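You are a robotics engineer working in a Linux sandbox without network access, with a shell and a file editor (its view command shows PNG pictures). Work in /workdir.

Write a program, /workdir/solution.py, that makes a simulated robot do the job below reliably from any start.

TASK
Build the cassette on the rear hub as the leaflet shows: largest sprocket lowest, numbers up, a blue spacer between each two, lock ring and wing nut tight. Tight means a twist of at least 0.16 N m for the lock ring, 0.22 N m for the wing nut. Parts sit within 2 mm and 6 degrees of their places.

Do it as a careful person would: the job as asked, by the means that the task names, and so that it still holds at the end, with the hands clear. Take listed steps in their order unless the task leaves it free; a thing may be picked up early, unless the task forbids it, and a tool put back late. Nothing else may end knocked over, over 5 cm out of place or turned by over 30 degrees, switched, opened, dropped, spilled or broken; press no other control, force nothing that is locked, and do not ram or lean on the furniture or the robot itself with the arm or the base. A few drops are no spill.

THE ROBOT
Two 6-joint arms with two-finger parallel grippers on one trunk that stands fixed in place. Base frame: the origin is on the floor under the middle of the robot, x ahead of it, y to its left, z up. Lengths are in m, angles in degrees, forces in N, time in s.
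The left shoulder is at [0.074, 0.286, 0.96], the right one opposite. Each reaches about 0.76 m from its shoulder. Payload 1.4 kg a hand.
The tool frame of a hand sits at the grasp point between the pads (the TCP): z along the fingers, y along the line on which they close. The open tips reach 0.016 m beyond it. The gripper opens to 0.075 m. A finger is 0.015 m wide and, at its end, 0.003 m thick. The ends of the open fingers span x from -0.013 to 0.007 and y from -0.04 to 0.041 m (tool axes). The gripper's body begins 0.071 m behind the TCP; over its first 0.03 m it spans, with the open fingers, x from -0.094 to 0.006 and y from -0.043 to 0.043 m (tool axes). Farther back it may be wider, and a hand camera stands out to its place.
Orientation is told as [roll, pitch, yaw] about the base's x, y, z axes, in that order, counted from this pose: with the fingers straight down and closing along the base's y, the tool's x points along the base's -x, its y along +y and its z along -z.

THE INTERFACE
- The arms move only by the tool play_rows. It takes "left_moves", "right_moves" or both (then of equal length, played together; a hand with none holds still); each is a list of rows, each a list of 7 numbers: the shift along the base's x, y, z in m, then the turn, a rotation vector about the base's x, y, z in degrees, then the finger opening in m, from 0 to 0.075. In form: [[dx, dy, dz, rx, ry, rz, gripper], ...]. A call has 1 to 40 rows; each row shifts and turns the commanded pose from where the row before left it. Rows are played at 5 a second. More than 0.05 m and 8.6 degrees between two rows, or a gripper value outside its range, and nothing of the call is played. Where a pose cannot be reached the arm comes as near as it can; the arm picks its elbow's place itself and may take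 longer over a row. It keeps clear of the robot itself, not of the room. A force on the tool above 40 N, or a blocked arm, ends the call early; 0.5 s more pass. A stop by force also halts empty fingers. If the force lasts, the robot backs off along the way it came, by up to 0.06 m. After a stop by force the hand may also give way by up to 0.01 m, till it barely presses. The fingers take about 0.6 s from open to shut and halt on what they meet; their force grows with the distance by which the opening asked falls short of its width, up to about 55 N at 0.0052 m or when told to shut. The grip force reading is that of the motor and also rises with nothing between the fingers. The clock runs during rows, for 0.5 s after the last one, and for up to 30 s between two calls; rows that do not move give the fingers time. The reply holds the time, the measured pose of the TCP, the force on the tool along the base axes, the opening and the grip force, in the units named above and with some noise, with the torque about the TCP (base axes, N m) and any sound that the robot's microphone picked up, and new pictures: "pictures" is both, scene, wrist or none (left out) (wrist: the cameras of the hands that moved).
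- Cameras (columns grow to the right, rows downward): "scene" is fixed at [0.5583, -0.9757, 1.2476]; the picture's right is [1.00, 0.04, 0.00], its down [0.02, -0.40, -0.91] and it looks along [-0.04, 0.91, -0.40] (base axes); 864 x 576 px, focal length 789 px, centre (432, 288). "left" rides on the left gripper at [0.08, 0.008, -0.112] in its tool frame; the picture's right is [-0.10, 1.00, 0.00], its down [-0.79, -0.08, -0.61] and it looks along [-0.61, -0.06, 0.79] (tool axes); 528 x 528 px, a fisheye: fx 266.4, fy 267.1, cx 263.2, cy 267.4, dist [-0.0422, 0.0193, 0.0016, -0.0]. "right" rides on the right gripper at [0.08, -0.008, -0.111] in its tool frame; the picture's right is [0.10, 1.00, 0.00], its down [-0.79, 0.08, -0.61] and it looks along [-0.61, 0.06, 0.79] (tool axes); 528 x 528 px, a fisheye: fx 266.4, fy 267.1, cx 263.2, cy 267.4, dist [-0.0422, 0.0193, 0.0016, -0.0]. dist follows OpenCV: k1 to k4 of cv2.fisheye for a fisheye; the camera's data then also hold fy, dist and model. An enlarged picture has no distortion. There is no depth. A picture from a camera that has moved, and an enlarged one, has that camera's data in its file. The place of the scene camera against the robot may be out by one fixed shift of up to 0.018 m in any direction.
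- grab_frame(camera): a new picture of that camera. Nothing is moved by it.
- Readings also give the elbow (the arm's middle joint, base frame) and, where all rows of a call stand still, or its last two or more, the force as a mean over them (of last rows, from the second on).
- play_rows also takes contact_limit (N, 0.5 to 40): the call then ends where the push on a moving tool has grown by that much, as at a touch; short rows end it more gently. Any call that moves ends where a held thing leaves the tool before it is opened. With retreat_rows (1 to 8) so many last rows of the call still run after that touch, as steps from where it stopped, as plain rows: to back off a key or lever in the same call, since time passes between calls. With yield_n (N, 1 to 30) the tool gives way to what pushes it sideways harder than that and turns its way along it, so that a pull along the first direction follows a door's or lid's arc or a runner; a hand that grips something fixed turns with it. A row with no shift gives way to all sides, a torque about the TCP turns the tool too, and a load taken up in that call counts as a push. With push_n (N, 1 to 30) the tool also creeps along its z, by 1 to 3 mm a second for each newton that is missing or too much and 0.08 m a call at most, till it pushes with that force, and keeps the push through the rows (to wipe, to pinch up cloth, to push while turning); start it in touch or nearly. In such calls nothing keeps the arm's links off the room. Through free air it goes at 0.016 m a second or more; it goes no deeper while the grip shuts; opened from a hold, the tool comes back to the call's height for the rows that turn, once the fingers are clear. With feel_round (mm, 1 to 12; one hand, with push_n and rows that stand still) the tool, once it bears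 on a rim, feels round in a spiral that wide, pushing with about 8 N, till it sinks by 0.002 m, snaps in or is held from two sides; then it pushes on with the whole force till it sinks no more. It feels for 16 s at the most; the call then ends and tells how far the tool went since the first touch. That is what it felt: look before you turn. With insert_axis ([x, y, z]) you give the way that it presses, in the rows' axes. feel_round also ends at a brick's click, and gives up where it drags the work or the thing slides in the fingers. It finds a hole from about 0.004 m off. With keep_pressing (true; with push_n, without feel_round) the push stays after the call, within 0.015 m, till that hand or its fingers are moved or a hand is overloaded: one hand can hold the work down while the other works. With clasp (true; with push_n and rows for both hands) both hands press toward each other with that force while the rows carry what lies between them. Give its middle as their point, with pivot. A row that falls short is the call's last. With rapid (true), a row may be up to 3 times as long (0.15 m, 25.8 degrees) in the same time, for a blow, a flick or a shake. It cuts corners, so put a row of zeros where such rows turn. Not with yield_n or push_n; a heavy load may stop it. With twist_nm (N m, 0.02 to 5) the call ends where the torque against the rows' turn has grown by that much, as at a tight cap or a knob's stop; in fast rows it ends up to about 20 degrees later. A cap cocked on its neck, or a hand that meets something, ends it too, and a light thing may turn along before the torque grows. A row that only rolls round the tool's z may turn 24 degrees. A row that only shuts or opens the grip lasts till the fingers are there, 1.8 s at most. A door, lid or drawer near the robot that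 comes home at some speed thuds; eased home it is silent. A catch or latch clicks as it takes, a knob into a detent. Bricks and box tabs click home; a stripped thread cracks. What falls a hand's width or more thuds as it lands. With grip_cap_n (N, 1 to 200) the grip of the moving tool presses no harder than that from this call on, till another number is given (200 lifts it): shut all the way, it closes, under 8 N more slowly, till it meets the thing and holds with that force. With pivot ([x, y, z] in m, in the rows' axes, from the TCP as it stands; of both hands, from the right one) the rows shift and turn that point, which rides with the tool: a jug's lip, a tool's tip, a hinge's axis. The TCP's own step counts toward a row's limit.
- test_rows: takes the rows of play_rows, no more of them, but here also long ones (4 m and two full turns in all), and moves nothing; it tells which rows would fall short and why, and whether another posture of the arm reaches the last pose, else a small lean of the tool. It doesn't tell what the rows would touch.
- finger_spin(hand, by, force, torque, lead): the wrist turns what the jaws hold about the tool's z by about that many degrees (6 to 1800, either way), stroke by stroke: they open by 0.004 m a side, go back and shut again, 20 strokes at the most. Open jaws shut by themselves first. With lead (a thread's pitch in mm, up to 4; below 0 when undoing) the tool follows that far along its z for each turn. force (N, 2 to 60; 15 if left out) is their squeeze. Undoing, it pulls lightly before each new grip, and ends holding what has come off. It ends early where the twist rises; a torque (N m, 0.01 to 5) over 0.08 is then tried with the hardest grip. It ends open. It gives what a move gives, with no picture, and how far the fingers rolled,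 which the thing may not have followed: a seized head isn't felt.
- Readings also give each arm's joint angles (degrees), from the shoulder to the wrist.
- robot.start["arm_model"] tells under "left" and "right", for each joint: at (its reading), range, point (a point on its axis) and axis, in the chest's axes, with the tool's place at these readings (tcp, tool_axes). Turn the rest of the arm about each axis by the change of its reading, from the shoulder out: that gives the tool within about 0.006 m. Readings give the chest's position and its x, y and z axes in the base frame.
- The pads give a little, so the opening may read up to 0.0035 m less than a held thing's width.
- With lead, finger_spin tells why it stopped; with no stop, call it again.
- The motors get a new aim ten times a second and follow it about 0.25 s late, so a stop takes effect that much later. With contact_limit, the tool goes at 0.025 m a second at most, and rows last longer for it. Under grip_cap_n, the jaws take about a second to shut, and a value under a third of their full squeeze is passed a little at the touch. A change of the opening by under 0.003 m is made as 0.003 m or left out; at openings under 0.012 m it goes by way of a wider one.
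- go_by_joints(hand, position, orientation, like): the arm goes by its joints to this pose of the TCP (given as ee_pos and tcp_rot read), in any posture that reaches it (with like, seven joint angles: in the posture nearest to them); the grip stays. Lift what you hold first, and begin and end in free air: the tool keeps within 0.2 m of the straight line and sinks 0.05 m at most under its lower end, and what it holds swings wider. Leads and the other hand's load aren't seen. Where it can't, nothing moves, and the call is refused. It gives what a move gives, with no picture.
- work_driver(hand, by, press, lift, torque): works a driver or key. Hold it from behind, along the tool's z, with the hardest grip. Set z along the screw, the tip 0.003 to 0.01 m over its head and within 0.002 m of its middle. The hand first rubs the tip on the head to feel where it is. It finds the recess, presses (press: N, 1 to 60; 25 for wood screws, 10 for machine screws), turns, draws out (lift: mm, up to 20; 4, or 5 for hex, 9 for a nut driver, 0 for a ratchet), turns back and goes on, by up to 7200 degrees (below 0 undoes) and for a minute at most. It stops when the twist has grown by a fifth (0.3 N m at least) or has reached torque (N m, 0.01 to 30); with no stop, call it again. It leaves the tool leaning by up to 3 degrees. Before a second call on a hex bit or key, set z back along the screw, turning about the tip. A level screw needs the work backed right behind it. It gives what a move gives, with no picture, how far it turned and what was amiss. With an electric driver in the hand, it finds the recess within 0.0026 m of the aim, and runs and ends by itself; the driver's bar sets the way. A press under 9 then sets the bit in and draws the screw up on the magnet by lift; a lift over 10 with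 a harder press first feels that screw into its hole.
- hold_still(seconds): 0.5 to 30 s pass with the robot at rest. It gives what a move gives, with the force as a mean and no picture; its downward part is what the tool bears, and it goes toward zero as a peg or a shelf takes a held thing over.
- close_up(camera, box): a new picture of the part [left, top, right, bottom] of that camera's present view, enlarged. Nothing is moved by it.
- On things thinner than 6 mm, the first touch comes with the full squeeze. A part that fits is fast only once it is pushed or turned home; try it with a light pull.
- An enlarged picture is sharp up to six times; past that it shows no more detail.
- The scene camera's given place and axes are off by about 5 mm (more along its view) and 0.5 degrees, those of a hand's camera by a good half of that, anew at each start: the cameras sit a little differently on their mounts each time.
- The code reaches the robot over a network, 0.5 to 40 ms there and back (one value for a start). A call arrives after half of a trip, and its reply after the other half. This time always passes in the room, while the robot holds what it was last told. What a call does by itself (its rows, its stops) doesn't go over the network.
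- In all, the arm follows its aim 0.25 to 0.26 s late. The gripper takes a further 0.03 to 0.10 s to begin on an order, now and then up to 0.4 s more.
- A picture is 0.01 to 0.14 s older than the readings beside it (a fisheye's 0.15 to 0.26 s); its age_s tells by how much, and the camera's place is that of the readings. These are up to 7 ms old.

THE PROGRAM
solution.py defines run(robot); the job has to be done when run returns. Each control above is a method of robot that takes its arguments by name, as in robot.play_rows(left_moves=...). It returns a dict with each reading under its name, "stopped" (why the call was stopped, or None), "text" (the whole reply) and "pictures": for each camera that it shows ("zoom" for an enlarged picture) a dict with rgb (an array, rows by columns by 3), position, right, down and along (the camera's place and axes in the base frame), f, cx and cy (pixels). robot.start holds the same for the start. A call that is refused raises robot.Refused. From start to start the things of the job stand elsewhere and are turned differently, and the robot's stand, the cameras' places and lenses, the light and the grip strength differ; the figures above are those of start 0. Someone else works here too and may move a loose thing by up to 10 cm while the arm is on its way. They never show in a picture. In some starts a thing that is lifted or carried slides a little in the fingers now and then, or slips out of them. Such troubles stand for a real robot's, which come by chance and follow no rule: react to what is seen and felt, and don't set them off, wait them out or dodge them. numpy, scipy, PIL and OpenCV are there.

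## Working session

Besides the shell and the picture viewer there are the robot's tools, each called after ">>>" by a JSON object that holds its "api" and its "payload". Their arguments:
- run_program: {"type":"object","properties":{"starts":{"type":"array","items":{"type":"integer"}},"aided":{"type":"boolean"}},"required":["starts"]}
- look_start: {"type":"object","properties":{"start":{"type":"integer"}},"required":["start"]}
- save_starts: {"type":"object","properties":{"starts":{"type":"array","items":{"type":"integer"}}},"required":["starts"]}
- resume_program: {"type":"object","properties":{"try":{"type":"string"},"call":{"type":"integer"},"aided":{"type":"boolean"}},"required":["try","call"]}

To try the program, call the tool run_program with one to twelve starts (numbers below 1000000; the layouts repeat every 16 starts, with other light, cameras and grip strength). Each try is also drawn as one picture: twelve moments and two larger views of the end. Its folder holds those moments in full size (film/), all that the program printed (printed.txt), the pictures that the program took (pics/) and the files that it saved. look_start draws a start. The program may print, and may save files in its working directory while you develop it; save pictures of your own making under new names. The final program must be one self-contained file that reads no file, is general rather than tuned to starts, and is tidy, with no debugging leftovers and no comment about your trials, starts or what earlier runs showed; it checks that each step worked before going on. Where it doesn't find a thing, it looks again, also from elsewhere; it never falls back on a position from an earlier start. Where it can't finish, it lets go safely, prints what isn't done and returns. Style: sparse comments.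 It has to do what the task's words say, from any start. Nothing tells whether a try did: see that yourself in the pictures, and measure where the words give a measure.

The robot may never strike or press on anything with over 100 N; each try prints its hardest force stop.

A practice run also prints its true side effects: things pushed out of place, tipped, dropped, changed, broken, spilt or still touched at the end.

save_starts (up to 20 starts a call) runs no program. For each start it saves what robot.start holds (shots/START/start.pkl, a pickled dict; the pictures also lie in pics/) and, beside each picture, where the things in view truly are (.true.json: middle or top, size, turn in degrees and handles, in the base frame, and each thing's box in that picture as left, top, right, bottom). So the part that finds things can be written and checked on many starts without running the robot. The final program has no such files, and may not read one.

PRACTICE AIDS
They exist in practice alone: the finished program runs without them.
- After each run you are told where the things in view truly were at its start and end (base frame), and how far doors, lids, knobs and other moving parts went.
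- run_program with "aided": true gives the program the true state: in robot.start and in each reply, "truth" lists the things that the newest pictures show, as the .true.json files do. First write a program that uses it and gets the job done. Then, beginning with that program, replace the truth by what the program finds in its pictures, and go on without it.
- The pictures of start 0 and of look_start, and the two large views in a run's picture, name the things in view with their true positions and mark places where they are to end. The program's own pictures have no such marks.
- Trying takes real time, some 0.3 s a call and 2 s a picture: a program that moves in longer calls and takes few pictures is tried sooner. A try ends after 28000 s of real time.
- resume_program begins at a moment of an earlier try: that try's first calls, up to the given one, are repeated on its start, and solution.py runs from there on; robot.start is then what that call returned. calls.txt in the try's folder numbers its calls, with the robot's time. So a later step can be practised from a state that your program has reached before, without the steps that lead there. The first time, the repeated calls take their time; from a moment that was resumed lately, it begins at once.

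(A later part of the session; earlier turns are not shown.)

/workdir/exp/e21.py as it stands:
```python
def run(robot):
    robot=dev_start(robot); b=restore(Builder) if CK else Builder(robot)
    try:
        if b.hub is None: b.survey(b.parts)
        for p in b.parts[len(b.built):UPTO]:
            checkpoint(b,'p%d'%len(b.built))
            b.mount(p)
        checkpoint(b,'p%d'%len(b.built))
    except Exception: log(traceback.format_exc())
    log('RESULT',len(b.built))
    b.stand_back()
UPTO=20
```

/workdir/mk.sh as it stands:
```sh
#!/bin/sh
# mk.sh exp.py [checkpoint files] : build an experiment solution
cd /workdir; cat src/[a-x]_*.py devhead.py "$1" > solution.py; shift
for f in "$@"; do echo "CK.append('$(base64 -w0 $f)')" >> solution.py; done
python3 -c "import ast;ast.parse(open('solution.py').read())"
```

```bash
cd /workdir && cat src/e_room.py devhead.py sm.py lg.sh ed.py
```

```text
# ---------------------------------------------------------------- keeping clear

PLATFORM_FRONT, PLATFORM_TOP = 0.165, 0.89
BOWS = (0, 0), (8, 0), (8, 8), (16, 0), (16, 16), (28, 10), (28, 28), (45, 20), (45, 45)


def arm_balls(base, q, opening, load=np.zeros((0, 3))):
    """Rows of x, y, z and radius that stand for the hand, its load and the arm's links."""
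    pose, (_, elbow, bend, wrist) = forward(base, q)
    points = pose @ np.vstack([hand_points(opening), load])
    drum = wrist + 0.06 * np.cross(unit(wrist - bend), heading(q[0] + 90))
    links = np.vstack([np.linspace(elbow, bend, 7), wrist, drum])
    return np.vstack([np.c_[points, np.zeros(len(points))], np.c_[links, np.full(len(links), 0.042)]])


def balls_of(arm):
    return arm_balls(arm.base, arm.joints(arm.pose), arm.width, arm.load)


class Room:
    """What an arm must not meet: the table, the robot's platform, upright posts and balls."""

    def __init__(self, table, posts, balls):
        self.table, self.posts, self.balls = table, np.reshape(posts, (-1, 5)), balls

    def gap(self, balls):
        p, r = balls[:, :3], balls[:, 3]
        gap = np.minimum(p[:, 2] - self.table, np.maximum(p[:, 0] - PLATFORM_FRONT, p[:, 2] - PLATFORM_TOP))
        if len(self.posts):
            radius, low, high = self.posts[:, 2:].T
            out = cdist(p[:, :2], self.posts[:, :2]) - radius
            gap = np.minimum(gap, np.maximum(out, np.maximum(low - p[:, 2:], p[:, 2:] - high)).min(1))
        if len(self.balls):
            gap = np.minimum(gap, (cdist(p, self.balls[:, :3]) - self.balls[:, 3]).min(1) - 0.015)
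        return (gap - r).min()

    def fits(self, arm, pose, opening):
        """Degrees that the joints have to spare at a pose, and the gap left there."""
        q, spare = inverse(arm.base, pose)
        return spare, self.gap(arm_balls(arm.base, q, opening, arm.load)) if spare > 0 else -1.0

    def route(self, arm, goal, margin=0.025):
        """A clear way to the goal, or None."""
        start = arm.target
        gaps = [self.gap(arm_balls(arm.base, arm.joints(end), arm.width, arm.load)) for end in (start, goal)]
        for way in ways(arm.base, start, goal) if gaps[1] >= 0 else ():
            poses = [forward(arm.base, q)[0] for q in way]
            needs = (min(margin, gaps[0] + 0.15 * norm(pose.p - start.p) - 0.003,
                         gaps[1] + 0.15 * norm(pose.p - goal.p) - 0.003) for pose in poses)
            if all(self.gap(arm_balls(arm.base, q, arm.width, arm.load)) > need for q, need in zip(way, needs)):
                return poses
        return None


def ways(base, start, goal):
    """Ways by the joints, ever more bowed up and back, and upright at the lower end."""
    for (lift, fold), rise in itertools.product(BOWS, (0, 0.06, 0.12)):
        top = min(start.p[2], goal.p[2]) + rise
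        up, down = ([inverse(base, end.shifted(Z * h)) for h in np.arange(0, max(top - end.p[2], 0) + MM, 0.015)]
                    for end in (start, goal))
        if all(spare > 2 for _, spare in up[1:] + down[1:]):
            a, b = up[-1][0], down[-1][0]
            t = np.linspace(0, 1, 3 + int(abs(b - a).max() + 2 * lift) // 4)[1:-1, None]
            bow = (1 - abs(2 * t - 1) ** 3) * [0, -lift - fold / 2, fold, lift - fold / 2, 0, 0]
            across = np.clip(a + t * (b - a) + bow, np.minimum(LOW + 3, b), np.maximum(HIGH - 3, b))
            yield [q for q, _ in up[1:]] + list(across) + [q for q, _ in down[::-1]]


def lookouts(arm, point, distances, elevations, turns, dips, rolls=(0,)):
    """Poses from which the camera sees a point; dip is how far off the fingers' direction."""
    bearing = azimuth(point - arm.base)
    for distance, elevation, turn, dip, roll in itertools.product(distances, elevations, turns, dips, rolls):
        ray = heading(bearing + turn) * cos(elevation) - Z * sin(elevation)
        R = rot(ray * roll) @ attitude(bearing + turn, 90 - elevation - dip)
        yield Pose(point - distance * ray - R @ arm.mount.p, R)


# ---- dev helpers
import pickle, io, sys, base64, zlib, time, traceback
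np.set_printoptions(precision=2, suppress=True, linewidth=200)
_known = {}; _first = {}
_log = open('log.txt', 'w'); _pics = {}; _keepalive = []
class Counting:
    def __init__(self, robot): self.__dict__.update(r=robot, n=0, k=0, clock=0, start=robot.start, Refused=robot.Refused, last=None)
    def __getattr__(self, name):
        f = getattr(self.r, name)
        def call(**k):
            self.n += 1; r = f(**k); self.clock = r.get('clock', self.clock); self.last = r
            for p in (r.get('pictures') or {}).values(): self.k += 1; _pics[id(p['rgb'])] = (self.k, p['rgb'])
            for old in list(_pics)[:-30]: del _pics[old]
            for t in r.get('truth') or []:
                c = np.array(t['centre']); known = _known.setdefault(t['name'], [])
                if (c[2] < .785 or 'hub' in t['name']) and not any(norm(c - k) < .005 for k in known):
                    if self.clock > 50 and not any(abs(c[2] - .763) < .003 and _first.get(t['name'], 0) < (7 if t['name'] == 'spacer' else 1) for _ in [0]): log('TRUTH', t['name'], c * 1000, t.get('yaw'))
                    known.append(c); _first[t['name']] = _first.get(t['name'], 0) + 1
            if r.get('stopped'): log('   STOPPED', name, r['stopped'])
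            if 'ound' in r.get('text', '') and 'sound' in r.get('text', '').lower(): log('   SOUND', [l for l in r['text'].split('\n') if 'sound' in l.lower()])
            return r
        return call
ROBOT = None
def log(*a): print('[p%d %.1fs]' % (ROBOT.k, ROBOT.clock) if ROBOT else '', *a, file=_log, flush=True)
def brief(p): return '%s yaw %.1f tilt %s' % (p.p * 1000, p.yaw, rotvec(swing(Z, p.R[:, 2]))[:2])
class Pk(pickle.Pickler):
    def persistent_id(self, o):
        if isinstance(o, type) and globals().get(o.__name__) is o: return ('cls', o.__name__)
        if isinstance(o, Counting): return ('robot', 0)
        if isinstance(o, np.ndarray) and o.ndim == 3 and o.dtype == np.uint8: return ('pic', _pics.get(id(o), (0,))[0])
_recf = open('rec.pkl', 'wb'); _rec = Pk(_recf)
def record(tag, **k):
    d = dict(tag=tag, n=ROBOT.n, **k); _rec.dump(d); _recf.flush()
_locate = locate
def locate(views, shape, guess, *a, **k):
    f = _locate(views, shape, guess, *a, **k)
    fr = sys._getframe(1); record('locate', where=fr.f_code.co_name + '<' + fr.f_back.f_code.co_name, views=[slim(v) for v in views], shape=shape, guess=guess, a=a, k=k, pose=f.pose, score=f.score)
    return f
def slim(v):
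    d = dict(v.__dict__); d['rgb'] = _pics.get(id(v.rgb), (0,))[0]; d.pop('smooth'); return d
def dev_start(robot):
    global ROBOT
    ROBOT = Counting(robot); return ROBOT
def true_pose(robot, name):
    t = [t for t in robot.start['truth'] if name in t['name']][0]
    return flat([*t['centre'][:2], t['foot_top_z'][0]], t['yaw'])
def state(b):
    for p in b.parts: log('   ', p.name, brief(p.pose) if p.pose is not None else None)
    log('    hub', brief(b.hub) if b.hub is not None else None, [a.offset[3:] for a in b.arms.values()])
def dump_state(b, name='state.pkl'):
    d = dict(parts=[None if p.pose is None else (p.pose.p, p.pose.R) for p in b.parts], hub=None if b.hub is None else (b.hub.p, b.hub.R), built=len(b.built),
             arms={n: dict(base=a.base, offset=a.offset, tilt_info=a.tilt_info, tilt_sum=a.tilt_sum, mount=(a.mount.p, a.mount.R), given=(a.given_mount.p, a.given_mount.R), mount_score=a.mount_score,
                           lens={k: v for k, v in a.lens.items() if k != 'rgb'}, read=(a.read.p, a.read.R), aim=(a.aim.p, a.aim.R), opening=a.opening, width=a.width) for n, a in b.arms.items()}, n=ROBOT.n)
    pickle.dump(d, open(name, 'wb'))
DEV_EYE = False
class Ck(pickle.Pickler):
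    def persistent_id(self, o):
        if isinstance(o, type) and globals().get(o.__name__) is o: return ('cls', o.__name__)
        if isinstance(o, Counting): return ('robot', 0)
        if isinstance(o, Part): return ('part', self.parts.index(o))
        if isinstance(o, np.ndarray) and o.ndim == 3 and o.dtype == np.uint8: return ('zeros', o.shape)
def checkpoint(b, tag):
    f = io.BytesIO(); p = Ck(f); p.parts = b.parts
    p.dump((b.__dict__, [(q.pose, (q.disturbed, q.place)) for q in b.parts], ROBOT.n))
    open('ck_%d_%s.pkl' % (ROBOT.n, tag.replace(' ', '')), 'wb').write(f.getvalue()); log('CK', ROBOT.n, tag)
def restore(cls, data=None):
    best = None
    for k, c in enumerate([data] if data else [base64.b64decode(c) for c in CK]):
        parts = all_parts()
        class U(pickle.Unpickler):
            def persistent_load(self, k): return {'cls': lambda: globals()[k[1]], 'robot': lambda: ROBOT, 'part': lambda: parts[k[1]], 'zeros': lambda: np.zeros(k[1], np.uint8)}[k[0]]()
        d, ps, n = U(io.BytesIO(c)).load()
        e = sum(norm(a.read.p - ROBOT.start[h + '_ee_pos']) for h, a in d['arms'].items())
        if best is None or e < best[0]: best = e, d, ps, n, parts
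    e, d, ps, n, parts = best
    b = cls(RealStart(d)); b.__dict__.update(d)
    for q, (pose, (q.disturbed, q.place)) in zip(parts, ps): q.pose = pose
    ROBOT.n = n; ROBOT.k = int('zoom' in (ROBOT.start.get('pictures') or {})); ROBOT.clock = ROBOT.start.get('clock', 0)
    return b
class RealStart:
    def __init__(self, d):
        self.start = dict(ROBOT.start, pictures={h: a.lens for h, a in d['arms'].items()})
        self.start.setdefault('chest position', np.zeros(3)); self.start.setdefault('chest axes', np.eye(3))
        for h in HANDS:
            for k, v in (('_tcp_rot', [0, 0, 0]), ('_ee_pos', [.3, 0, 1]), ('_width', .07), ('_wrist_force', [0] * 3), ('_wrist_torque', [0] * 3)): self.start.setdefault(h + k, v)
CK = []
# compact summary of a run's log: python3 sm.py run [from-regex] [to-regex]
import sys,re
L=open('/workdir/runs/%s/log.txt'%sys.argv[1]).read().split('\n'); out=[]; on=len(sys.argv)<3
def nums(s): return [float(x) for x in re.findall(r'-?\d+\.?\d*',s)]
for l in L:
    if not on and re.search(sys.argv[2],l): on=True
    elif on and len(sys.argv)>3 and re.search(sys.argv[3],l): break
    if not on: continue
    m=re.match(r'\[p(\d+) ([\d.]+)s\]\s*(.*)',l)
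    if not m:
        if re.match(r'\S',l): out.append('\n'+l[:150])
        continue
    k,t,s=m.groups(); w=s.split()[0] if s else ''; n=nums(s)
    if w=='=====': out.append('\np%s %ds %s |'%(k,float(t),s[6:].replace('slant 0','')))
    elif w=='at': out.append('(%.1f %.1f %.1f%s)'%(*n[:3],' t%d'%((n[4]**2+n[5]**2)**.5) if n[4]**2+n[5]**2>9 else ''))
    elif w=='eye' and n[0]<.5: out.append('eye?%.2f'%n[0])
    elif w=='MISS': out.append('MISS')
    elif w=='SEAT': n=nums(s[s.index('['):]); out.append('SEAT p%s(%.1f %.1f %.1f t%d)'%(k,*n[:3],(n[4]**2+n[5]**2)**.5))
    elif w=='thread': out.append('z%.1f'%n[3]+('?%.2f'%n[0] if n[0]<.55 else ''))
    elif w=='twist': out.append('%d/%d%s'%(n[0],n[1],'!' if 'stopped' in s else ''))
    elif w=='held' and (n[0]<.5 or n[5]**2+n[6]**2>25): out.append('held p%s %.2f t%d'%(k,n[0],(n[5]**2+n[6]**2)**.5))
    elif w=='site' and n[0]<.45: out.append('site?p%s %.2f'%(k,n[0]))
    elif w in('TROUBLE','NOT','STROKES','SOUND','Traceback','RESULT','TRUTH') or w=='STOPPED' and 'torque' not in s: out.append('<p%s %s>'%(k,s[:90]))
print(' '.join(out))
#!/bin/sh
# lg.sh run [grep -v pattern]
grep -v -E '^\s+(\^|~|File|[a-z_.]+\(|raise)' runs/$1/log.txt | grep -v -E "${2:-zzzz}" | sed -E 's/ +/ /g; s/\[ /[/g; s/ \]/]/g' | cut -c1-${W:-190}
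def sub(p,a,b):
    p='/workdir/src/'+p; s=open(p).read(); assert s.count(a)==1,(p,a,s.count(a)); open(p,'w').write(s.replace(a,b))
def span(p,a,z,b):
    p='/workdir/src/'+p; s=open(p).read(); i=s.index(a); j=s.index(z,i) if z else len(s); open(p,'w').write(s[:i]+b+s[j:])
```

```bash
cd /workdir && ./mk.sh exp/e21.py
```

```text
(no output)
```

>>> {"api": "run_program", "payload": {"starts": [320,321,322,325,326,327,328,329], "aided": true}}

```text
start 320: the program ran to its end; ended at 655 s after 670 calls; force stops 0; side effects: none; picture: runs/044_start320/film.png
truly, at the start (base frame, m): rear hub middle [0.544, 0.0, 0.829], turned -90.0 degrees; spoke guard middle [0.65, 0.346, 0.762], turned -88.0 degrees; thirty-two tooth sprocket middle [0.655, 0.186, 0.762], turned -88.0 degrees; spacer middle [0.535, -0.211, 0.764], turned -90.0 degrees; twenty-eight tooth sprocket middle [0.49, 0.346, 0.762], turned -88.0 degrees; spacer middle [0.535, -0.291, 0.764], turned -90.0 degrees; twenty-four tooth sprocket middle [0.489, 0.181, 0.762], turned -88.0 degrees; spacer middle [0.435, -0.126, 0.764], turned -90.0 degrees; twenty-one tooth sprocket middle [0.618, -0.137, 0.762], turned -90.0 degrees; spacer middle [0.46, -0.196, 0.764], turned -90.0 degrees; eighteen tooth sprocket middle [0.622, -0.367, 0.762], turned -90.0 degrees; spacer middle [0.468, -0.266, 0.764], turned -90.0 degrees; sixteen tooth sprocket middle [0.625, -0.255, 0.762], turned -90.0 degrees; spacer middle [0.455, -0.336, 0.764], turned -90.0 degrees; fourteen tooth sprocket middle [0.512, -0.127, 0.762], turned -90.0 degrees; spacer middle [0.388, -0.181, 0.764], turned -90.0 degrees
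truly, at the end (base frame, m): rear hub middle [0.544, 0.0, 0.829], turned -90.0 degrees; spoke guard middle [0.545, 0.0, 0.853], turned -77.0 degrees; thirty-two tooth sprocket middle [0.545, 0.005, 0.886], turned -75.0 degrees; spacer middle [0.535, -0.211, 0.764], turned -90.0 degrees; twenty-eight tooth sprocket middle [0.49, 0.346, 0.762], turned -88.0 degrees; spacer middle [0.535, -0.291, 0.764], turned -90.0 degrees; twenty-four tooth sprocket middle [0.489, 0.181, 0.762], turned -88.0 degrees; spacer middle [0.435, -0.126, 0.764], turned -90.0 degrees; twenty-one tooth sprocket middle [0.618, -0.137, 0.762], turned -90.0 degrees; spacer middle [0.46, -0.196, 0.764], turned -90.0 degrees; eighteen tooth sprocket middle [0.622, -0.367, 0.762], turned -90.0 degrees; spacer middle [0.468, -0.266, 0.764], turned -90.0 degrees; sixteen tooth sprocket middle [0.625, -0.255, 0.762], turned -90.0 degrees; spacer middle [0.455, -0.336, 0.764], turned -90.0 degrees; fourteen tooth sprocket middle [0.512, -0.127, 0.762], turned -90.0 degrees; spacer middle [0.388, -0.181, 0.764], turned -90.0 degrees

start 321: the program ran to its end; ended at 477 s after 485 calls; force stops 0; side effects: none; picture: runs/044_start321/film.png
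truly, at the start (base frame, m): rear hub middle [0.54, 0.05, 0.829], turned -90.0 degrees; spoke guard middle [0.581, 0.41, 0.762], turned -96.0 degrees; thirty-two tooth sprocket middle [0.564, 0.251, 0.762], turned -96.0 degrees; spacer middle [0.539, -0.162, 0.764], turned -89.0 degrees; twenty-eight tooth sprocket middle [0.423, 0.432, 0.762], turned -96.0 degrees; spacer middle [0.539, -0.242, 0.764], turned -89.0 degrees; twenty-four tooth sprocket middle [0.399, 0.269, 0.762], turned -96.0 degrees; spacer middle [0.438, -0.078, 0.764], turned -89.0 degrees; twenty-one tooth sprocket middle [0.621, -0.087, 0.762], turned -89.0 degrees; spacer middle [0.463, -0.147, 0.764], turned -89.0 degrees; eighteen tooth sprocket middle [0.627, -0.317, 0.762], turned -89.0 degrees; spacer middle [0.472, -0.217, 0.764], turned -89.0 degrees; sixteen tooth sprocket middle [0.629, -0.205, 0.762], turned -89.0 degrees; spacer middle [0.46, -0.288, 0.764], turned -89.0 degrees; fourteen tooth sprocket middle [0.515, -0.078, 0.762], turned -89.0 degrees; spacer middle [0.391, -0.133, 0.764], turned -89.0 degrees
truly, at the end (base frame, m): rear hub middle [0.54, 0.05, 0.829], turned -90.0 degrees; spoke guard middle [0.54, 0.05, 0.857], turned -106.0 degrees; thirty-two tooth sprocket middle [0.545, 0.055, 0.886], turned -150.0 degrees; spacer middle [0.539, -0.162, 0.764], turned -89.0 degrees; twenty-eight tooth sprocket middle [0.424, 0.432, 0.762], turned -96.0 degrees; spacer middle [0.539, -0.242, 0.764], turned -89.0 degrees; twenty-four tooth sprocket middle [0.399, 0.269, 0.762], turned -96.0 degrees; spacer middle [0.438, -0.078, 0.764], turned -89.0 degrees; twenty-one tooth sprocket middle [0.621, -0.087, 0.762], turned -89.0 degrees; spacer middle [0.463, -0.147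, 0.764], turned -89.0 degrees; eighteen tooth sprocket middle [0.627, -0.317, 0.762], turned -89.0 degrees; spacer middle [0.472, -0.217, 0.764], turned -89.0 degrees; sixteen tooth sprocket middle [0.629, -0.205, 0.762], turned -89.0 degrees; spacer middle [0.46, -0.288, 0.764], turned -89.0 degrees; fourteen tooth sprocket middle [0.515, -0.078, 0.762], turned -89.0 degrees; spacer middle [0.391, -0.133, 0.764], turned -89.0 degrees

start 322: the program ran to its end; ended at 498 s after 458 calls; force stops 0; side effects: none; picture: runs/044_start322/film.png
truly, at the start (base frame, m): rear hub middle [0.49, 0.2, 0.829], turned -90.0 degrees; spoke guard middle [0.584, 0.533, 0.762], turned -89.0 degrees; thirty-two tooth sprocket middle [0.587, 0.373, 0.762], turned -89.0 degrees; spacer middle [0.485, -0.011, 0.764], turned -90.0 degrees; twenty-eight tooth sprocket middle [0.425, 0.536, 0.762], turned -89.0 degrees; spacer middle [0.485, -0.091, 0.764], turned -90.0 degrees; twenty-four tooth sprocket middle [0.421, 0.37, 0.762], turned -89.0 degrees; spacer middle [0.385, 0.074, 0.764], turned -90.0 degrees; twenty-one tooth sprocket middle [0.568, 0.063, 0.762], turned -90.0 degrees; spacer middle [0.41, 0.004, 0.764], turned -90.0 degrees; eighteen tooth sprocket middle [0.572, -0.167, 0.762], turned -90.0 degrees; spacer middle [0.418, -0.066, 0.764], turned -90.0 degrees; sixteen tooth sprocket middle [0.575, -0.055, 0.762], turned -90.0 degrees; spacer middle [0.405, -0.136, 0.764], turned -90.0 degrees; fourteen tooth sprocket middle [0.462, 0.073, 0.762], turned -90.0 degrees; spacer middle [0.338, 0.019, 0.764], turned -90.0 degrees
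truly, at the end (base frame, m): rear hub middle [0.49, 0.2, 0.829], turned -90.0 degrees; spoke guard middle [0.49, 0.199, 0.853], turned -110.0 degrees; thirty-two tooth sprocket middle [0.493, 0.203, 0.889], turned -178.0 degrees; spacer middle [0.485, -0.011, 0.764], turned -90.0 degrees; twenty-eight tooth sprocket middle [0.425, 0.536, 0.762], turned -89.0 degrees; spacer middle [0.485, -0.091, 0.764], turned -90.0 degrees; twenty-four tooth sprocket middle [0.421, 0.37, 0.762], turned -89.0 degrees; spacer middle [0.385, 0.074, 0.764], turned -90.0 degrees; twenty-one tooth sprocket middle [0.568, 0.063, 0.762], turned -90.0 degrees; spacer middle [0.41, 0.004, 0.764], turned -90.0 degrees; eighteen tooth sprocket middle [0.572, -0.167, 0.762], turned -90.0 degrees; spacer middle [0.418, -0.066, 0.764], turned -90.0 degrees; sixteen tooth sprocket middle [0.575, -0.055, 0.762], turned -90.0 degrees; spacer middle [0.405, -0.136, 0.764], turned -90.0 degrees; fourteen tooth sprocket middle [0.462, 0.073, 0.762], turned -90.0 degrees; spacer middle [0.338, 0.019, 0.764], turned -90.0 degrees

start 325: the program ran to its end; ended at 693 s after 674 calls; force stops 0; side effects: none; picture: runs/044_start325/film.png
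truly, at the start (base frame, m): rear hub middle [0.438, 0.152, 0.829], turned -88.0 degrees; spoke guard middle [0.568, 0.498, 0.762], turned -90.0 degrees; thirty-two tooth sprocket middle [0.569, 0.338, 0.762], turned -90.0 degrees; spacer middle [0.435, -0.061, 0.764], turned -90.0 degrees; twenty-eight tooth sprocket middle [0.41, 0.503, 0.762], turned -90.0 degrees; spacer middle [0.435, -0.141, 0.764], turned -90.0 degrees; twenty-four tooth sprocket middle [0.403, 0.338, 0.762], turned -90.0 degrees; spacer middle [0.335, 0.024, 0.764], turned -90.0 degrees; twenty-one tooth sprocket middle [0.518, 0.013, 0.762], turned -90.0 degrees; spacer middle [0.36, -0.046, 0.764], turned -90.0 degrees; eighteen tooth sprocket middle [0.522, -0.217, 0.762], turned -90.0 degrees; spacer middle [0.368, -0.116, 0.764], turned -90.0 degrees; sixteen tooth sprocket middle [0.525, -0.105, 0.762], turned -90.0 degrees; spacer middle [0.355, -0.186, 0.764], turned -90.0 degrees; fourteen tooth sprocket middle [0.412, 0.023, 0.762], turned -90.0 degrees; spacer middle [0.288, -0.031, 0.764], turned -90.0 degrees
truly, at the end (base frame, m): rear hub middle [0.438, 0.152, 0.829], turned -88.0 degrees; spoke guard middle [0.438, 0.152, 0.857], turned -108.0 degrees; thirty-two tooth sprocket middle [0.442, 0.158, 0.886], turned -146.0 degrees; spacer middle [0.435, -0.061, 0.764], turned -90.0 degrees; twenty-eight tooth sprocket middle [0.41, 0.503, 0.762], turned -90.0 degrees; spacer middle [0.435, -0.141, 0.764], turned -90.0 degrees; twenty-four tooth sprocket middle [0.403, 0.338, 0.762], turned -90.0 degrees; spacer middle [0.335, 0.024, 0.764], turned -90.0 degrees; twenty-one tooth sprocket middle [0.518, 0.013, 0.762], turned -90.0 degrees; spacer middle [0.36, -0.046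, 0.764], turned -90.0 degrees; eighteen tooth sprocket middle [0.522, -0.217, 0.762], turned -90.0 degrees; spacer middle [0.368, -0.116, 0.764], turned -90.0 degrees; sixteen tooth sprocket middle [0.525, -0.105, 0.762], turned -90.0 degrees; spacer middle [0.355, -0.186, 0.764], turned -90.0 degrees; fourteen tooth sprocket middle [0.412, 0.023, 0.762], turned -90.0 degrees; spacer middle [0.288, -0.031, 0.764], turned -90.0 degrees

start 326: the program ran to its end; ended at 590 s after 540 calls; force stops 0; side effects: none; picture: runs/044_start326/film.png
truly, at the start (base frame, m): rear hub middle [0.575, 0.15, 0.829], turned 164.0 degrees; spoke guard middle [0.583, 0.476, 0.762], turned -95.0 degrees; thirty-two tooth sprocket middle [0.57, 0.316, 0.762], turned -95.0 degrees; spacer middle [0.557, -0.064, 0.764], turned -90.0 degrees; twenty-eight tooth sprocket middle [0.425, 0.494, 0.762], turned -95.0 degrees; spacer middle [0.558, -0.144, 0.764], turned -90.0 degrees; twenty-four tooth sprocket middle [0.404, 0.33, 0.762], turned -95.0 degrees; spacer middle [0.457, 0.02, 0.764], turned -90.0 degrees; twenty-one tooth sprocket middle [0.64, 0.01, 0.762], turned -90.0 degrees; spacer middle [0.482, -0.05, 0.764], turned -90.0 degrees; eighteen tooth sprocket middle [0.645, -0.22, 0.762], turned -90.0 degrees; spacer middle [0.49, -0.12, 0.764], turned -90.0 degrees; sixteen tooth sprocket middle [0.647, -0.108, 0.762], turned -90.0 degrees; spacer middle [0.478, -0.19, 0.764], turned -90.0 degrees; fourteen tooth sprocket middle [0.534, 0.019, 0.762], turned -90.0 degrees; spacer middle [0.41, -0.035, 0.764], turned -90.0 degrees
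truly, at the end (base frame, m): rear hub middle [0.575, 0.149, 0.829], turned 164.0 degrees; spoke guard middle [0.575, 0.149, 0.854], turned -149.0 degrees; thirty-two tooth sprocket middle [0.577, 0.154, 0.886], turned -59.0 degrees; spacer middle [0.557, -0.064, 0.764], turned -90.0 degrees; twenty-eight tooth sprocket middle [0.425, 0.495, 0.762], turned -95.0 degrees; spacer middle [0.558, -0.144, 0.764], turned -90.0 degrees; twenty-four tooth sprocket middle [0.405, 0.33, 0.762], turned -95.0 degrees; spacer middle [0.457, 0.02, 0.764], turned -90.0 degrees; twenty-one tooth sprocket middle [0.64, 0.01, 0.762], turned -90.0 degrees; spacer middle [0.482, -0.05, 0.764], turned -90.0 degrees; eighteen tooth sprocket middle [0.645, -0.22, 0.762], turned -90.0 degrees; spacer middle [0.49, -0.12, 0.764], turned -90.0 degrees; sixteen tooth sprocket middle [0.647, -0.108, 0.762], turned -90.0 degrees; spacer middle [0.478, -0.19, 0.764], turned -90.0 degrees; fourteen tooth sprocket middle [0.534, 0.019, 0.762], turned -90.0 degrees; spacer middle [0.41, -0.035, 0.764], turned -90.0 degrees

start 327: the program ran to its end; ended at 481 s after 470 calls; force stops 0; side effects: none; picture: runs/044_start327/film.png
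truly, at the start (base frame, m): rear hub middle [0.39, 0.15, 0.829], turned -90.0 degrees; spoke guard middle [0.429, 0.489, 0.762], turned -99.0 degrees; thirty-two tooth sprocket middle [0.405, 0.331, 0.762], turned -99.0 degrees; spacer middle [0.424, -0.062, 0.764], turned -92.0 degrees; twenty-eight tooth sprocket middle [0.272, 0.517, 0.762], turned -99.0 degrees; spacer middle [0.421, -0.142, 0.764], turned -92.0 degrees; twenty-four tooth sprocket middle [0.241, 0.355, 0.762], turned -99.0 degrees; spacer middle [0.327, 0.026, 0.764], turned -92.0 degrees; twenty-one tooth sprocket middle [0.509, 0.01, 0.762], turned -92.0 degrees; spacer middle [0.349, -0.044, 0.764], turned -92.0 degrees; eighteen tooth sprocket middle [0.506, -0.221, 0.762], turned -92.0 degrees; spacer middle [0.355, -0.115, 0.764], turned -92.0 degrees; sixteen tooth sprocket middle [0.512, -0.109, 0.762], turned -92.0 degrees; spacer middle [0.34, -0.184, 0.764], turned -92.0 degrees; fourteen tooth sprocket middle [0.403, 0.022, 0.762], turned -92.0 degrees; spacer middle [0.278, -0.027, 0.764], turned -92.0 degrees
truly, at the end (base frame, m): rear hub middle [0.39, 0.15, 0.829], turned -90.0 degrees; spoke guard middle [0.39, 0.15, 0.854], turned -110.0 degrees; thirty-two tooth sprocket middle [0.392, 0.157, 0.886], turned -107.0 degrees; spacer middle [0.424, -0.062, 0.764], turned -92.0 degrees; twenty-eight tooth sprocket middle [0.272, 0.517, 0.762], turned -99.0 degrees; spacer middle [0.421, -0.142, 0.764], turned -92.0 degrees; twenty-four tooth sprocket middle [0.241, 0.355, 0.762], turned -99.0 degrees; spacer middle [0.327, 0.026, 0.764], turned -92.0 degrees; twenty-one tooth sprocket middle [0.509, 0.01, 0.762], turned -92.0 degrees; spacer middle [0.349, -0.044,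 0.764], turned -92.0 degrees; eighteen tooth sprocket middle [0.506, -0.221, 0.762], turned -92.0 degrees; spacer middle [0.355, -0.115, 0.764], turned -92.0 degrees; sixteen tooth sprocket middle [0.512, -0.109, 0.762], turned -92.0 degrees; spacer middle [0.34, -0.184, 0.764], turned -92.0 degrees; fourteen tooth sprocket middle [0.403, 0.022, 0.762], turned -92.0 degrees; spacer middle [0.278, -0.027, 0.764], turned -92.0 degrees

start 328: the program ran to its end; ended at 496 s after 465 calls; force stops 0; side effects: none; picture: runs/044_start328/film.png
truly, at the start (base frame, m): rear hub middle [0.44, 0.15, 0.829], turned -90.0 degrees; spoke guard middle [0.501, 0.504, 0.762], turned -86.0 degrees; thirty-two tooth sprocket middle [0.514, 0.345, 0.762], turned -86.0 degrees; spacer middle [0.428, -0.067, 0.764], turned -89.0 degrees; twenty-eight tooth sprocket middle [0.342, 0.497, 0.762], turned -86.0 degrees; spacer middle [0.429, -0.147, 0.764], turned -89.0 degrees; twenty-four tooth sprocket middle [0.348, 0.332, 0.762], turned -86.0 degrees; spacer middle [0.327, 0.017, 0.764], turned -89.0 degrees; twenty-one tooth sprocket middle [0.51, 0.008, 0.762], turned -89.0 degrees; spacer middle [0.353, -0.053, 0.764], turned -89.0 degrees; eighteen tooth sprocket middle [0.516, -0.222, 0.762], turned -89.0 degrees; spacer middle [0.361, -0.122, 0.764], turned -89.0 degrees; sixteen tooth sprocket middle [0.518, -0.11, 0.762], turned -89.0 degrees; spacer middle [0.349, -0.193, 0.764], turned -89.0 degrees; fourteen tooth sprocket middle [0.404, 0.017, 0.762], turned -89.0 degrees; spacer middle [0.28, -0.038, 0.764], turned -89.0 degrees
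truly, at the end (base frame, m): rear hub middle [0.44, 0.15, 0.829], turned -90.0 degrees; spoke guard middle [0.44, 0.15, 0.853], turned -102.0 degrees; thirty-two tooth sprocket middle [0.441, 0.151, 0.87], turned -131.0 degrees; spacer middle [0.428, -0.067, 0.764], turned -89.0 degrees; twenty-eight tooth sprocket middle [0.342, 0.497, 0.762], turned -86.0 degrees; spacer middle [0.429, -0.147, 0.764], turned -89.0 degrees; twenty-four tooth sprocket middle [0.348, 0.332, 0.762], turned -86.0 degrees; spacer middle [0.327, 0.017, 0.764], turned -89.0 degrees; twenty-one tooth sprocket middle [0.51, 0.008, 0.762], turned -89.0 degrees; spacer middle [0.353, -0.053, 0.764], turned -89.0 degrees; eighteen tooth sprocket middle [0.516, -0.222, 0.762], turned -89.0 degrees; spacer middle [0.361, -0.122, 0.764], turned -89.0 degrees; sixteen tooth sprocket middle [0.518, -0.11, 0.762], turned -89.0 degrees; spacer middle [0.349, -0.193, 0.764], turned -89.0 degrees; fourteen tooth sprocket middle [0.404, 0.017, 0.762], turned -89.0 degrees; spacer middle [0.28, -0.038, 0.764], turned -89.0 degrees

start 329: the program ran to its end; ended at 564 s after 566 calls; force stops 0; side effects: none; picture: runs/044_start329/film.png
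truly, at the start (base frame, m): rear hub middle [0.49, 0.1, 0.829], turned -90.0 degrees; spoke guard middle [0.562, 0.437, 0.762], turned -96.0 degrees; thirty-two tooth sprocket middle [0.547, 0.278, 0.762], turned -96.0 degrees; spacer middle [0.499, -0.112, 0.764], turned -87.0 degrees; twenty-eight tooth sprocket middle [0.405, 0.458, 0.762], turned -96.0 degrees; spacer middle [0.503, -0.192, 0.764], turned -87.0 degrees; twenty-four tooth sprocket middle [0.381, 0.294, 0.762], turned -96.0 degrees; spacer middle [0.395, -0.032, 0.764], turned -87.0 degrees; twenty-one tooth sprocket middle [0.579, -0.034, 0.762], turned -87.0 degrees; spacer middle [0.423, -0.101, 0.764], turned -87.0 degrees; eighteen tooth sprocket middle [0.593, -0.264, 0.762], turned -87.0 degrees; spacer middle [0.435, -0.17, 0.764], turned -87.0 degrees; sixteen tooth sprocket middle [0.591, -0.152, 0.762], turned -87.0 degrees; spacer middle [0.425, -0.241, 0.764], turned -87.0 degrees; fourteen tooth sprocket middle [0.472, -0.03, 0.762], turned -87.0 degrees; spacer middle [0.351, -0.089, 0.764], turned -87.0 degrees
truly, at the end (base frame, m): rear hub middle [0.49, 0.1, 0.829], turned -90.0 degrees; spoke guard middle [0.49, 0.1, 0.855], turned -104.0 degrees; thirty-two tooth sprocket middle [0.494, 0.104, 0.886], turned -116.0 degrees; spacer middle [0.499, -0.112, 0.764], turned -87.0 degrees; twenty-eight tooth sprocket middle [0.405, 0.458, 0.762], turned -96.0 degrees; spacer middle [0.503, -0.192, 0.764], turned -87.0 degrees; twenty-four tooth sprocket middle [0.381, 0.294, 0.762], turned -96.0 degrees; spacer middle [0.395, -0.032, 0.764], turned -87.0 degrees; twenty-one tooth sprocket middle [0.579, -0.034, 0.762], turned -87.0 degrees; spacer middle [0.423, -0.101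, 0.764], turned -87.0 degrees; eighteen tooth sprocket middle [0.593, -0.264, 0.762], turned -87.0 degrees; spacer middle [0.435, -0.17, 0.764], turned -87.0 degrees; sixteen tooth sprocket middle [0.591, -0.152, 0.762], turned -87.0 degrees; spacer middle [0.425, -0.241, 0.764], turned -87.0 degrees; fourteen tooth sprocket middle [0.472, -0.03, 0.762], turned -87.0 degrees; spacer middle [0.351, -0.089, 0.764], turned -87.0 degrees
```

```bash
cd /workdir; W=170 ./lg.sh 044_start320 'settle| site ' | sed -n 1,110p
```

```text
[p62 67.0s] HUB 0.86 [545.49 -5.52 890.95] yaw -90.6 tilt [-0.9 -0.26]
[p62 67.0s] CK 88 p0
[p62 67.0s] ===== spoke guard left lean 44 yaw 50 slant 0
[p64 78.8s] close 0.91 [-0.13 0.3 0.01] yaw 0.0 tilt [0.09 -0.06]
[p65 86.2s] close 0.87 [0.3 -2.87 0.31] yaw 0.0 tilt [-0.05 0.]
[p66 89.1s] close 0.87 [-0.09 0.09 -0.02] yaw 0.0 tilt [-0.01 -0.02]
[p66 91.5s] sank True [-0.03 -0.54 0.51 -0.18 0.13 0.21]
[p66 93.0s] w 48.8 of 50.9
[p66 95.1s] STOPPED play_rows stopped in row 5 (left hand): the held thing left the tool; the commanded pose is now the measured one
[p66 95.1s] TROUBLE stopped in row 5 (left hand): the held thing left the tool; the commanded pose is now the measured one
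[p66 97.7s] NOT ON HUB
[p71 100.4s] ===== spoke guard left lean 40 yaw 70 slant 0
[p73 108.5s] close 0.90 [0.17 0.09 -0.93] yaw 0.0 tilt [-0.11 -0.4]
[p74 118.6s] close 0.92 [0.06 0.2 0.33] yaw -0.0 tilt [-0.04 -0.]
[p74 121.7s] sank True [-0.7 -0.57 -0.31 -0.1 0.08 -0.07]
[p74 123.3s] w 49.8 of 50.9
[p75 126.2s] held 0.95 [1.56 -1.18 -1.39] yaw -0.0 tilt [0.19 0.64] w 49.8 corner [-3.21 43.61 -3.6]
[p76 130.6s] held 0.90 [0.1 -0.19 -0.1] yaw -0.0 tilt [-0.05 0.04] w 49.8 corner [-3.3 43.8 -3.46]
[p76 130.6s] at [-2.16 -0.97 53.01] yaw 69.3 tilt [0.71 0.] [-1.1 1.1 -0.6]
[p77 134.0s] held 0.91 [-0.04 0.11 0.04] yaw -0.0 tilt [0. -0.] w 49.8 corner [-3.27 43.69 -3.5]
[p77 134.0s] at [-1.62 0.93 27.51] yaw 69.4 tilt [0.96 -0.27] [-1.4 -0.5 1.5]
[p78 142.7s] eye 0.91 0.74 [-4.08 2.95 -8.02] yaw 68.6 tilt [-18.4 -45.06] hub [-2.49 0.73 -0.] [-3.8 -0.4 -0.9]
[p78 142.7s] SEAT spoke guard [-3.15 3.74 29.04] yaw 68.6 tilt [-18.4 -45.06]
[p80 157.9s] w 1.4
[p81 158.6s] eye 0.91 0.74 [-3.71 3.03 -8.15] yaw 69.0 tilt [-17.04 -44.37] hub [-2.52 0.62 -0.] [-2. 0. 0.8]
[p82 161.9s] eye 0.95 0.76 [-4.68 2.71 -6.2] yaw 69.2 tilt [-12.63 -33.68] hub [-2.43 0.79 0.] [2. 1.8 -0.5]
[p83 165.1s] eye 0.97 0.70 [-2.33 1.93 -0.84] yaw 69.0 tilt [-8.65 -22.89] hub [-2.51 0.63 -0.] [-0.2 0.3 0.8]
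[p84 168.5s] eye 0.96 0.74 [-3.78 1.28 5.76] yaw 69.1 tilt [-3.84 -11.43] hub [-2.54 0.68 0.] [0.6 -0.1 1.2]
[p85 171.7s] eye 0.96 0.74 [-4.37 0.99 5.74] yaw 69.1 tilt [-1.06 -2.16] hub [-2.54 0.69 0.] [-0.7 -0.4 1.3]
[p86 178.0s] eye 0.96 0.76 [0.75 -1.74 9.85] yaw 100.4 tilt [-0.34 -0.08] hub [-2.49 0.6 -0.] [-1.7 -0.3 1.2]
[p87 191.1s] eye 0.93 0.67 [1.59 0.99 -14.15] yaw 99.4 tilt [-1.15 -0.56] hub [-2.54 0.62 -0.] [-2. 0.4 1.]
[p88 193.6s] eye 0.94 0.58 [0.69 0.85 -35.94] yaw 99.9 tilt [0.03 -0.3] hub [-2.43 0.87 -0.] [-2.3 -1.7 1.6]
[p89 199.0s] eye 0.94 0.60 [0.79 0.93 -39.34] yaw 100.0 tilt [-0.21 0.26] hub [-2.37 0.86 0.] [0.6 1. -1.6]
[p89 199.0s] SEAT spoke guard [-0.14 0.17 -0.26] yaw 100.0 tilt [-0.21 0.26]
[p89 199.0s] CK 212 p1
[p89 199.0s] ===== 32-tooth sprocket left lean 40 yaw 320.0 slant 0
[p91 209.2s] close 0.88 [-0.54 0.21 0.11] yaw 0.0 tilt [0.05 0.03]
[p92 218.7s] close 0.88 [2.86 -0.69 0.4] yaw -0.3 tilt [0.05 -0.02]
[p93 223.6s] close 0.87 [-0.22 -0.17 -0.27] yaw 0.0 tilt [-0.03 -0.03]
[p93 225.3s] sank False [1.09 -1.26 7.34 -0.08 -0.32 -0.14]
[p93 228.8s] w 0.0 of 49.8
[p93 228.8s] TROUBLE the fingers missed the 32-tooth sprocket
[p93 231.7s] ===== 32-tooth sprocket left lean 44 yaw 0.0 slant 0
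[p95 240.0s] close 0.89 [0.03 0.28 -0.05] yaw -0.0 tilt [0.03 -0.01]
[p96 245.6s] close 0.90 [1.75 -0.3 -0.27] yaw -0.1 tilt [-0.04 0.04]
[p97 250.5s] close 0.89 [1.29 -0.3 0.09] yaw -0.1 tilt [0.03 -0.01]
[p97 253.7s] sank True [-0.66 1.56 -0.99 0.01 0.43 0.36]
[p97 255.6s] TRUTH thirty-two tooth sprocket [654. 192. 762.] -89.0
[p97 255.6s] w 46.4 of 49.8
[p97 257.1s] TRUTH thirty-two tooth sprocket [641. 193. 783.] -89.0
[p98 258.6s] held 0.87 [-2.91 -0.05 -0.5] yaw 0.2 tilt [-0.31 0.08] w 46.4 corner [-37.34 13.38 -5.01]
[p99 263.2s] held 0.83 [0.23 0.03 -0.02] yaw -0.1 tilt [-0.04 -0.05] w 46.4 corner [-37.59 13.29 -4.95]
[p99 263.2s] at [-4.22 6.27 52.47] yaw -0.7 tilt [0.97 1.02] [0.1 -0.5 -0.1]
[p100 266.8s] held 0.86 [-0.09 0. -0.] yaw 0.0 tilt [0.01 0.03] w 46.4 corner [-37.49 13.31 -4.97]
[p100 266.8s] at [-4.35 6.97 24.58] yaw -0.3 tilt [1. 1.08] [-0.2 0.1 0.1]
[p101 279.2s] eye 0.25 0.36 [-0.39 2.03 -4.51] yaw -72.4 tilt [-9.38 -31.41] hub [-2.6 1.33 0.] [0.6 1. -1.6]
[p102 279.2s] eye 0.92 0.38 [-6.64 2.92 -3.83] yaw 0.9 tilt [-13.65 -33.57] hub [-2.54 1.41 0.] [0.6 1. -1.6]
[p102 279.2s] SEAT 32-tooth sprocket [-4.25 4.96 29.7] yaw 0.9 tilt [-13.65 -33.57]
[p104 301.1s] w 1.6
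[p105 301.9s] eye 0.91 0.36 [-6.98 2.85 -3.6] yaw 1.0 tilt [-13.37 -33.64] hub [-2.49 1.44 0.] [-2.1 -2.3 -0.4]
[p106 305.1s] eye 0.91 0.40 [-5.51 1.56 -2.17] yaw 0.6 tilt [-9.12 -23.72] hub [-2.58 1.36 0.] [0.3 0.7 -0.2]
[p107 308.1s] eye 0.90 0.73 [-5.47 1.02 -1.03] yaw 0.9 tilt [-5.11 -12.76] hub [-2.21 1.62 -0.] [3.4 2.4 -0.7]
[p108 310.9s] eye 0.90 0.77 [-2.39 0.07 0.16] yaw 0.9 tilt [-2.41 -3.87] hub [-2.24 1.71 -0.] [-1. 0.2 0.]
[p109 313.0s] eye 0.91 0.75 [-2.37 0.01 0.16] yaw 0.9 tilt [-2.42 -3.87] hub [-2.23 1.71 -0.] [0.3 0.9 -0.4]
[p109 313.0s] TROUBLE the 32-tooth sprocket is caught on the freehub
[p110 315.9s] FOOT 0.75 [-1.77 1.91 -0.] yaw 0.3 tilt [-0.02 0.01]
[p111 316.8s] eye 0.13 0.63 [-0.05 -0.43 -3.6] yaw 3.1 tilt [-13.02 -32.56] hub [-2.28 1.68 -0.] [0.8 1.1 -2.5]
[p112 316.8s] eye 0.23 0.67 [-6.13 3.16 -4.15] yaw 78.3 tilt [-3.03 -21.14] hub [-2.26 1.73 -0.] [0.8 1.1 -2.5]
[p113 316.8s] eye 0.15 0.70 [1.04 -12. -7.11] yaw 108.1 tilt [18.36 -13.08] hub [-2.22 1.59 -0.] [0.8 1.1 -2.5]
[p114 316.8s] eye 0.14 0.46 [13.14 -3.55 -0.09] yaw -38.4 tilt [-19.02 32.81] hub [-2.26 1.74 -0.] [0.8 1.1 -2.5]
[p115 316.8s] eye 0.21 0.68 [2.99 5.71 -12.68] yaw 5.5 tilt [3.09 -10.71] hub [-2.28 1.67 -0.] [0.8 1.1 -2.5]
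[p115 316.8s] NOT ON HUB
[p213 456.1s] TROUBLE cannot find the 32-tooth sprocket
[p214 464.3s] FOOT 0.76 [0.18 0.61 0.] yaw -0.1 tilt [-0.01 0.02]
[p215 465.2s] eye 0.22 0.66 [-11.01 0.44 0.96] yaw 77.4 tilt [-7.65 -32.37] hub [-0.06 0.53 -0.] [-0.2 -1.2 -1.]
[p216 465.2s] eye 0.91 0.70 [-2.74 0.42 -1.42] yaw 5.2 tilt [-2.01 -29.92] hub [-0.06 0.53 -0.] [-0.2 -1.2 -1.]
[p216 465.2s] SEAT 32-tooth sprocket [-1.31 1.6 33.18] yaw 5.2 tilt [-2.01 -29.92]
[p218 489.6s] w 1.6
[p219 490.3s] eye 0.88 0.65 [-2.54 0.55 -1.6] yaw 5.2 tilt [-1.57 -29.41] hub [-0.02 0.48 -0.] [-0.6 -1.3 1.2]
[p220 493.4s] eye 0.90 0.71 [-2.46 0.29 -0.98] yaw 4.9 tilt [-1.49 -21.] hub [-0.06 0.49 -0.] [0.2 -0.2 1.]
[p221 496.8s] eye 0.93 0.74 [-2.61 0.3 -0.67] yaw 5.0 tilt [-1.75 -10.76] hub [-0.02 0.52 -0.] [0.4 -0.3 -0.4]
[p222 499.4s] eye 0.92 0.70 [-1.54 0.14 -0.12] yaw 5.2 tilt [-2.16 -3.58] hub [0.02 0.43 -0.] [0.1 -0.5 0.3]
[p223 502.6s] eye 0.93 0.70 [-1.8 0.23 -0.13] yaw 5.3 tilt [-2.18 -3.59] hub [-0.01 0.45 -0.] [0.1 -0.5 -0.6]
[p223 502.6s] TROUBLE the 32-tooth sprocket is caught on the freehub
[p224 505.5s] FOOT 0.78 [0.28 0.59 0.] yaw -0.0 tilt [-0. 0.02]
[p225 506.4s] eye 0.17 0.72 [-7.38 -0.95 10.25] yaw 6.6 tilt [-2.84 -25.4] hub [-0.03 0.56 -0.] [0.1 1.5 -1.7]
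[p226 506.4s] eye 0.20 0.71 [-5.56 -0.04 6.76] yaw -72.3 tilt [-7.22 -21.31] hub [0.02 0.54 -0.] [0.1 1.5 -1.7]
[p227 506.4s] eye 0.13 0.69 [-5.62 -10.74 -5.25] yaw 81.1 tilt [10.55 -17.48] hub [0.06 0.49 -0.] [0.1 1.5 -1.7]
[p228 506.4s] eye 0.14 0.48 [8.85 -0.77 1.3] yaw 88.3 tilt [-19.45 32.39] hub [-0.05 0.55 -0.] [0.1 1.5 -1.7]
[p229 506.4s] eye 0.26 0.65 [8.1 1.41 -6.56] yaw -65.8 tilt [0.52 -12.99] hub [-0.04 0.53 -0.] [0.1 1.5 -1.7]
[p229 506.4s] NOT ON HUB
[p326 645.6s] TROUBLE cannot find the 32-tooth sprocket
[p326 645.6s] Traceback (most recent call last):
 if self.advance():
<run_path>.Failed: cannot find the 32-tooth sprocket

[p326 645.6s] RESULT 1
```

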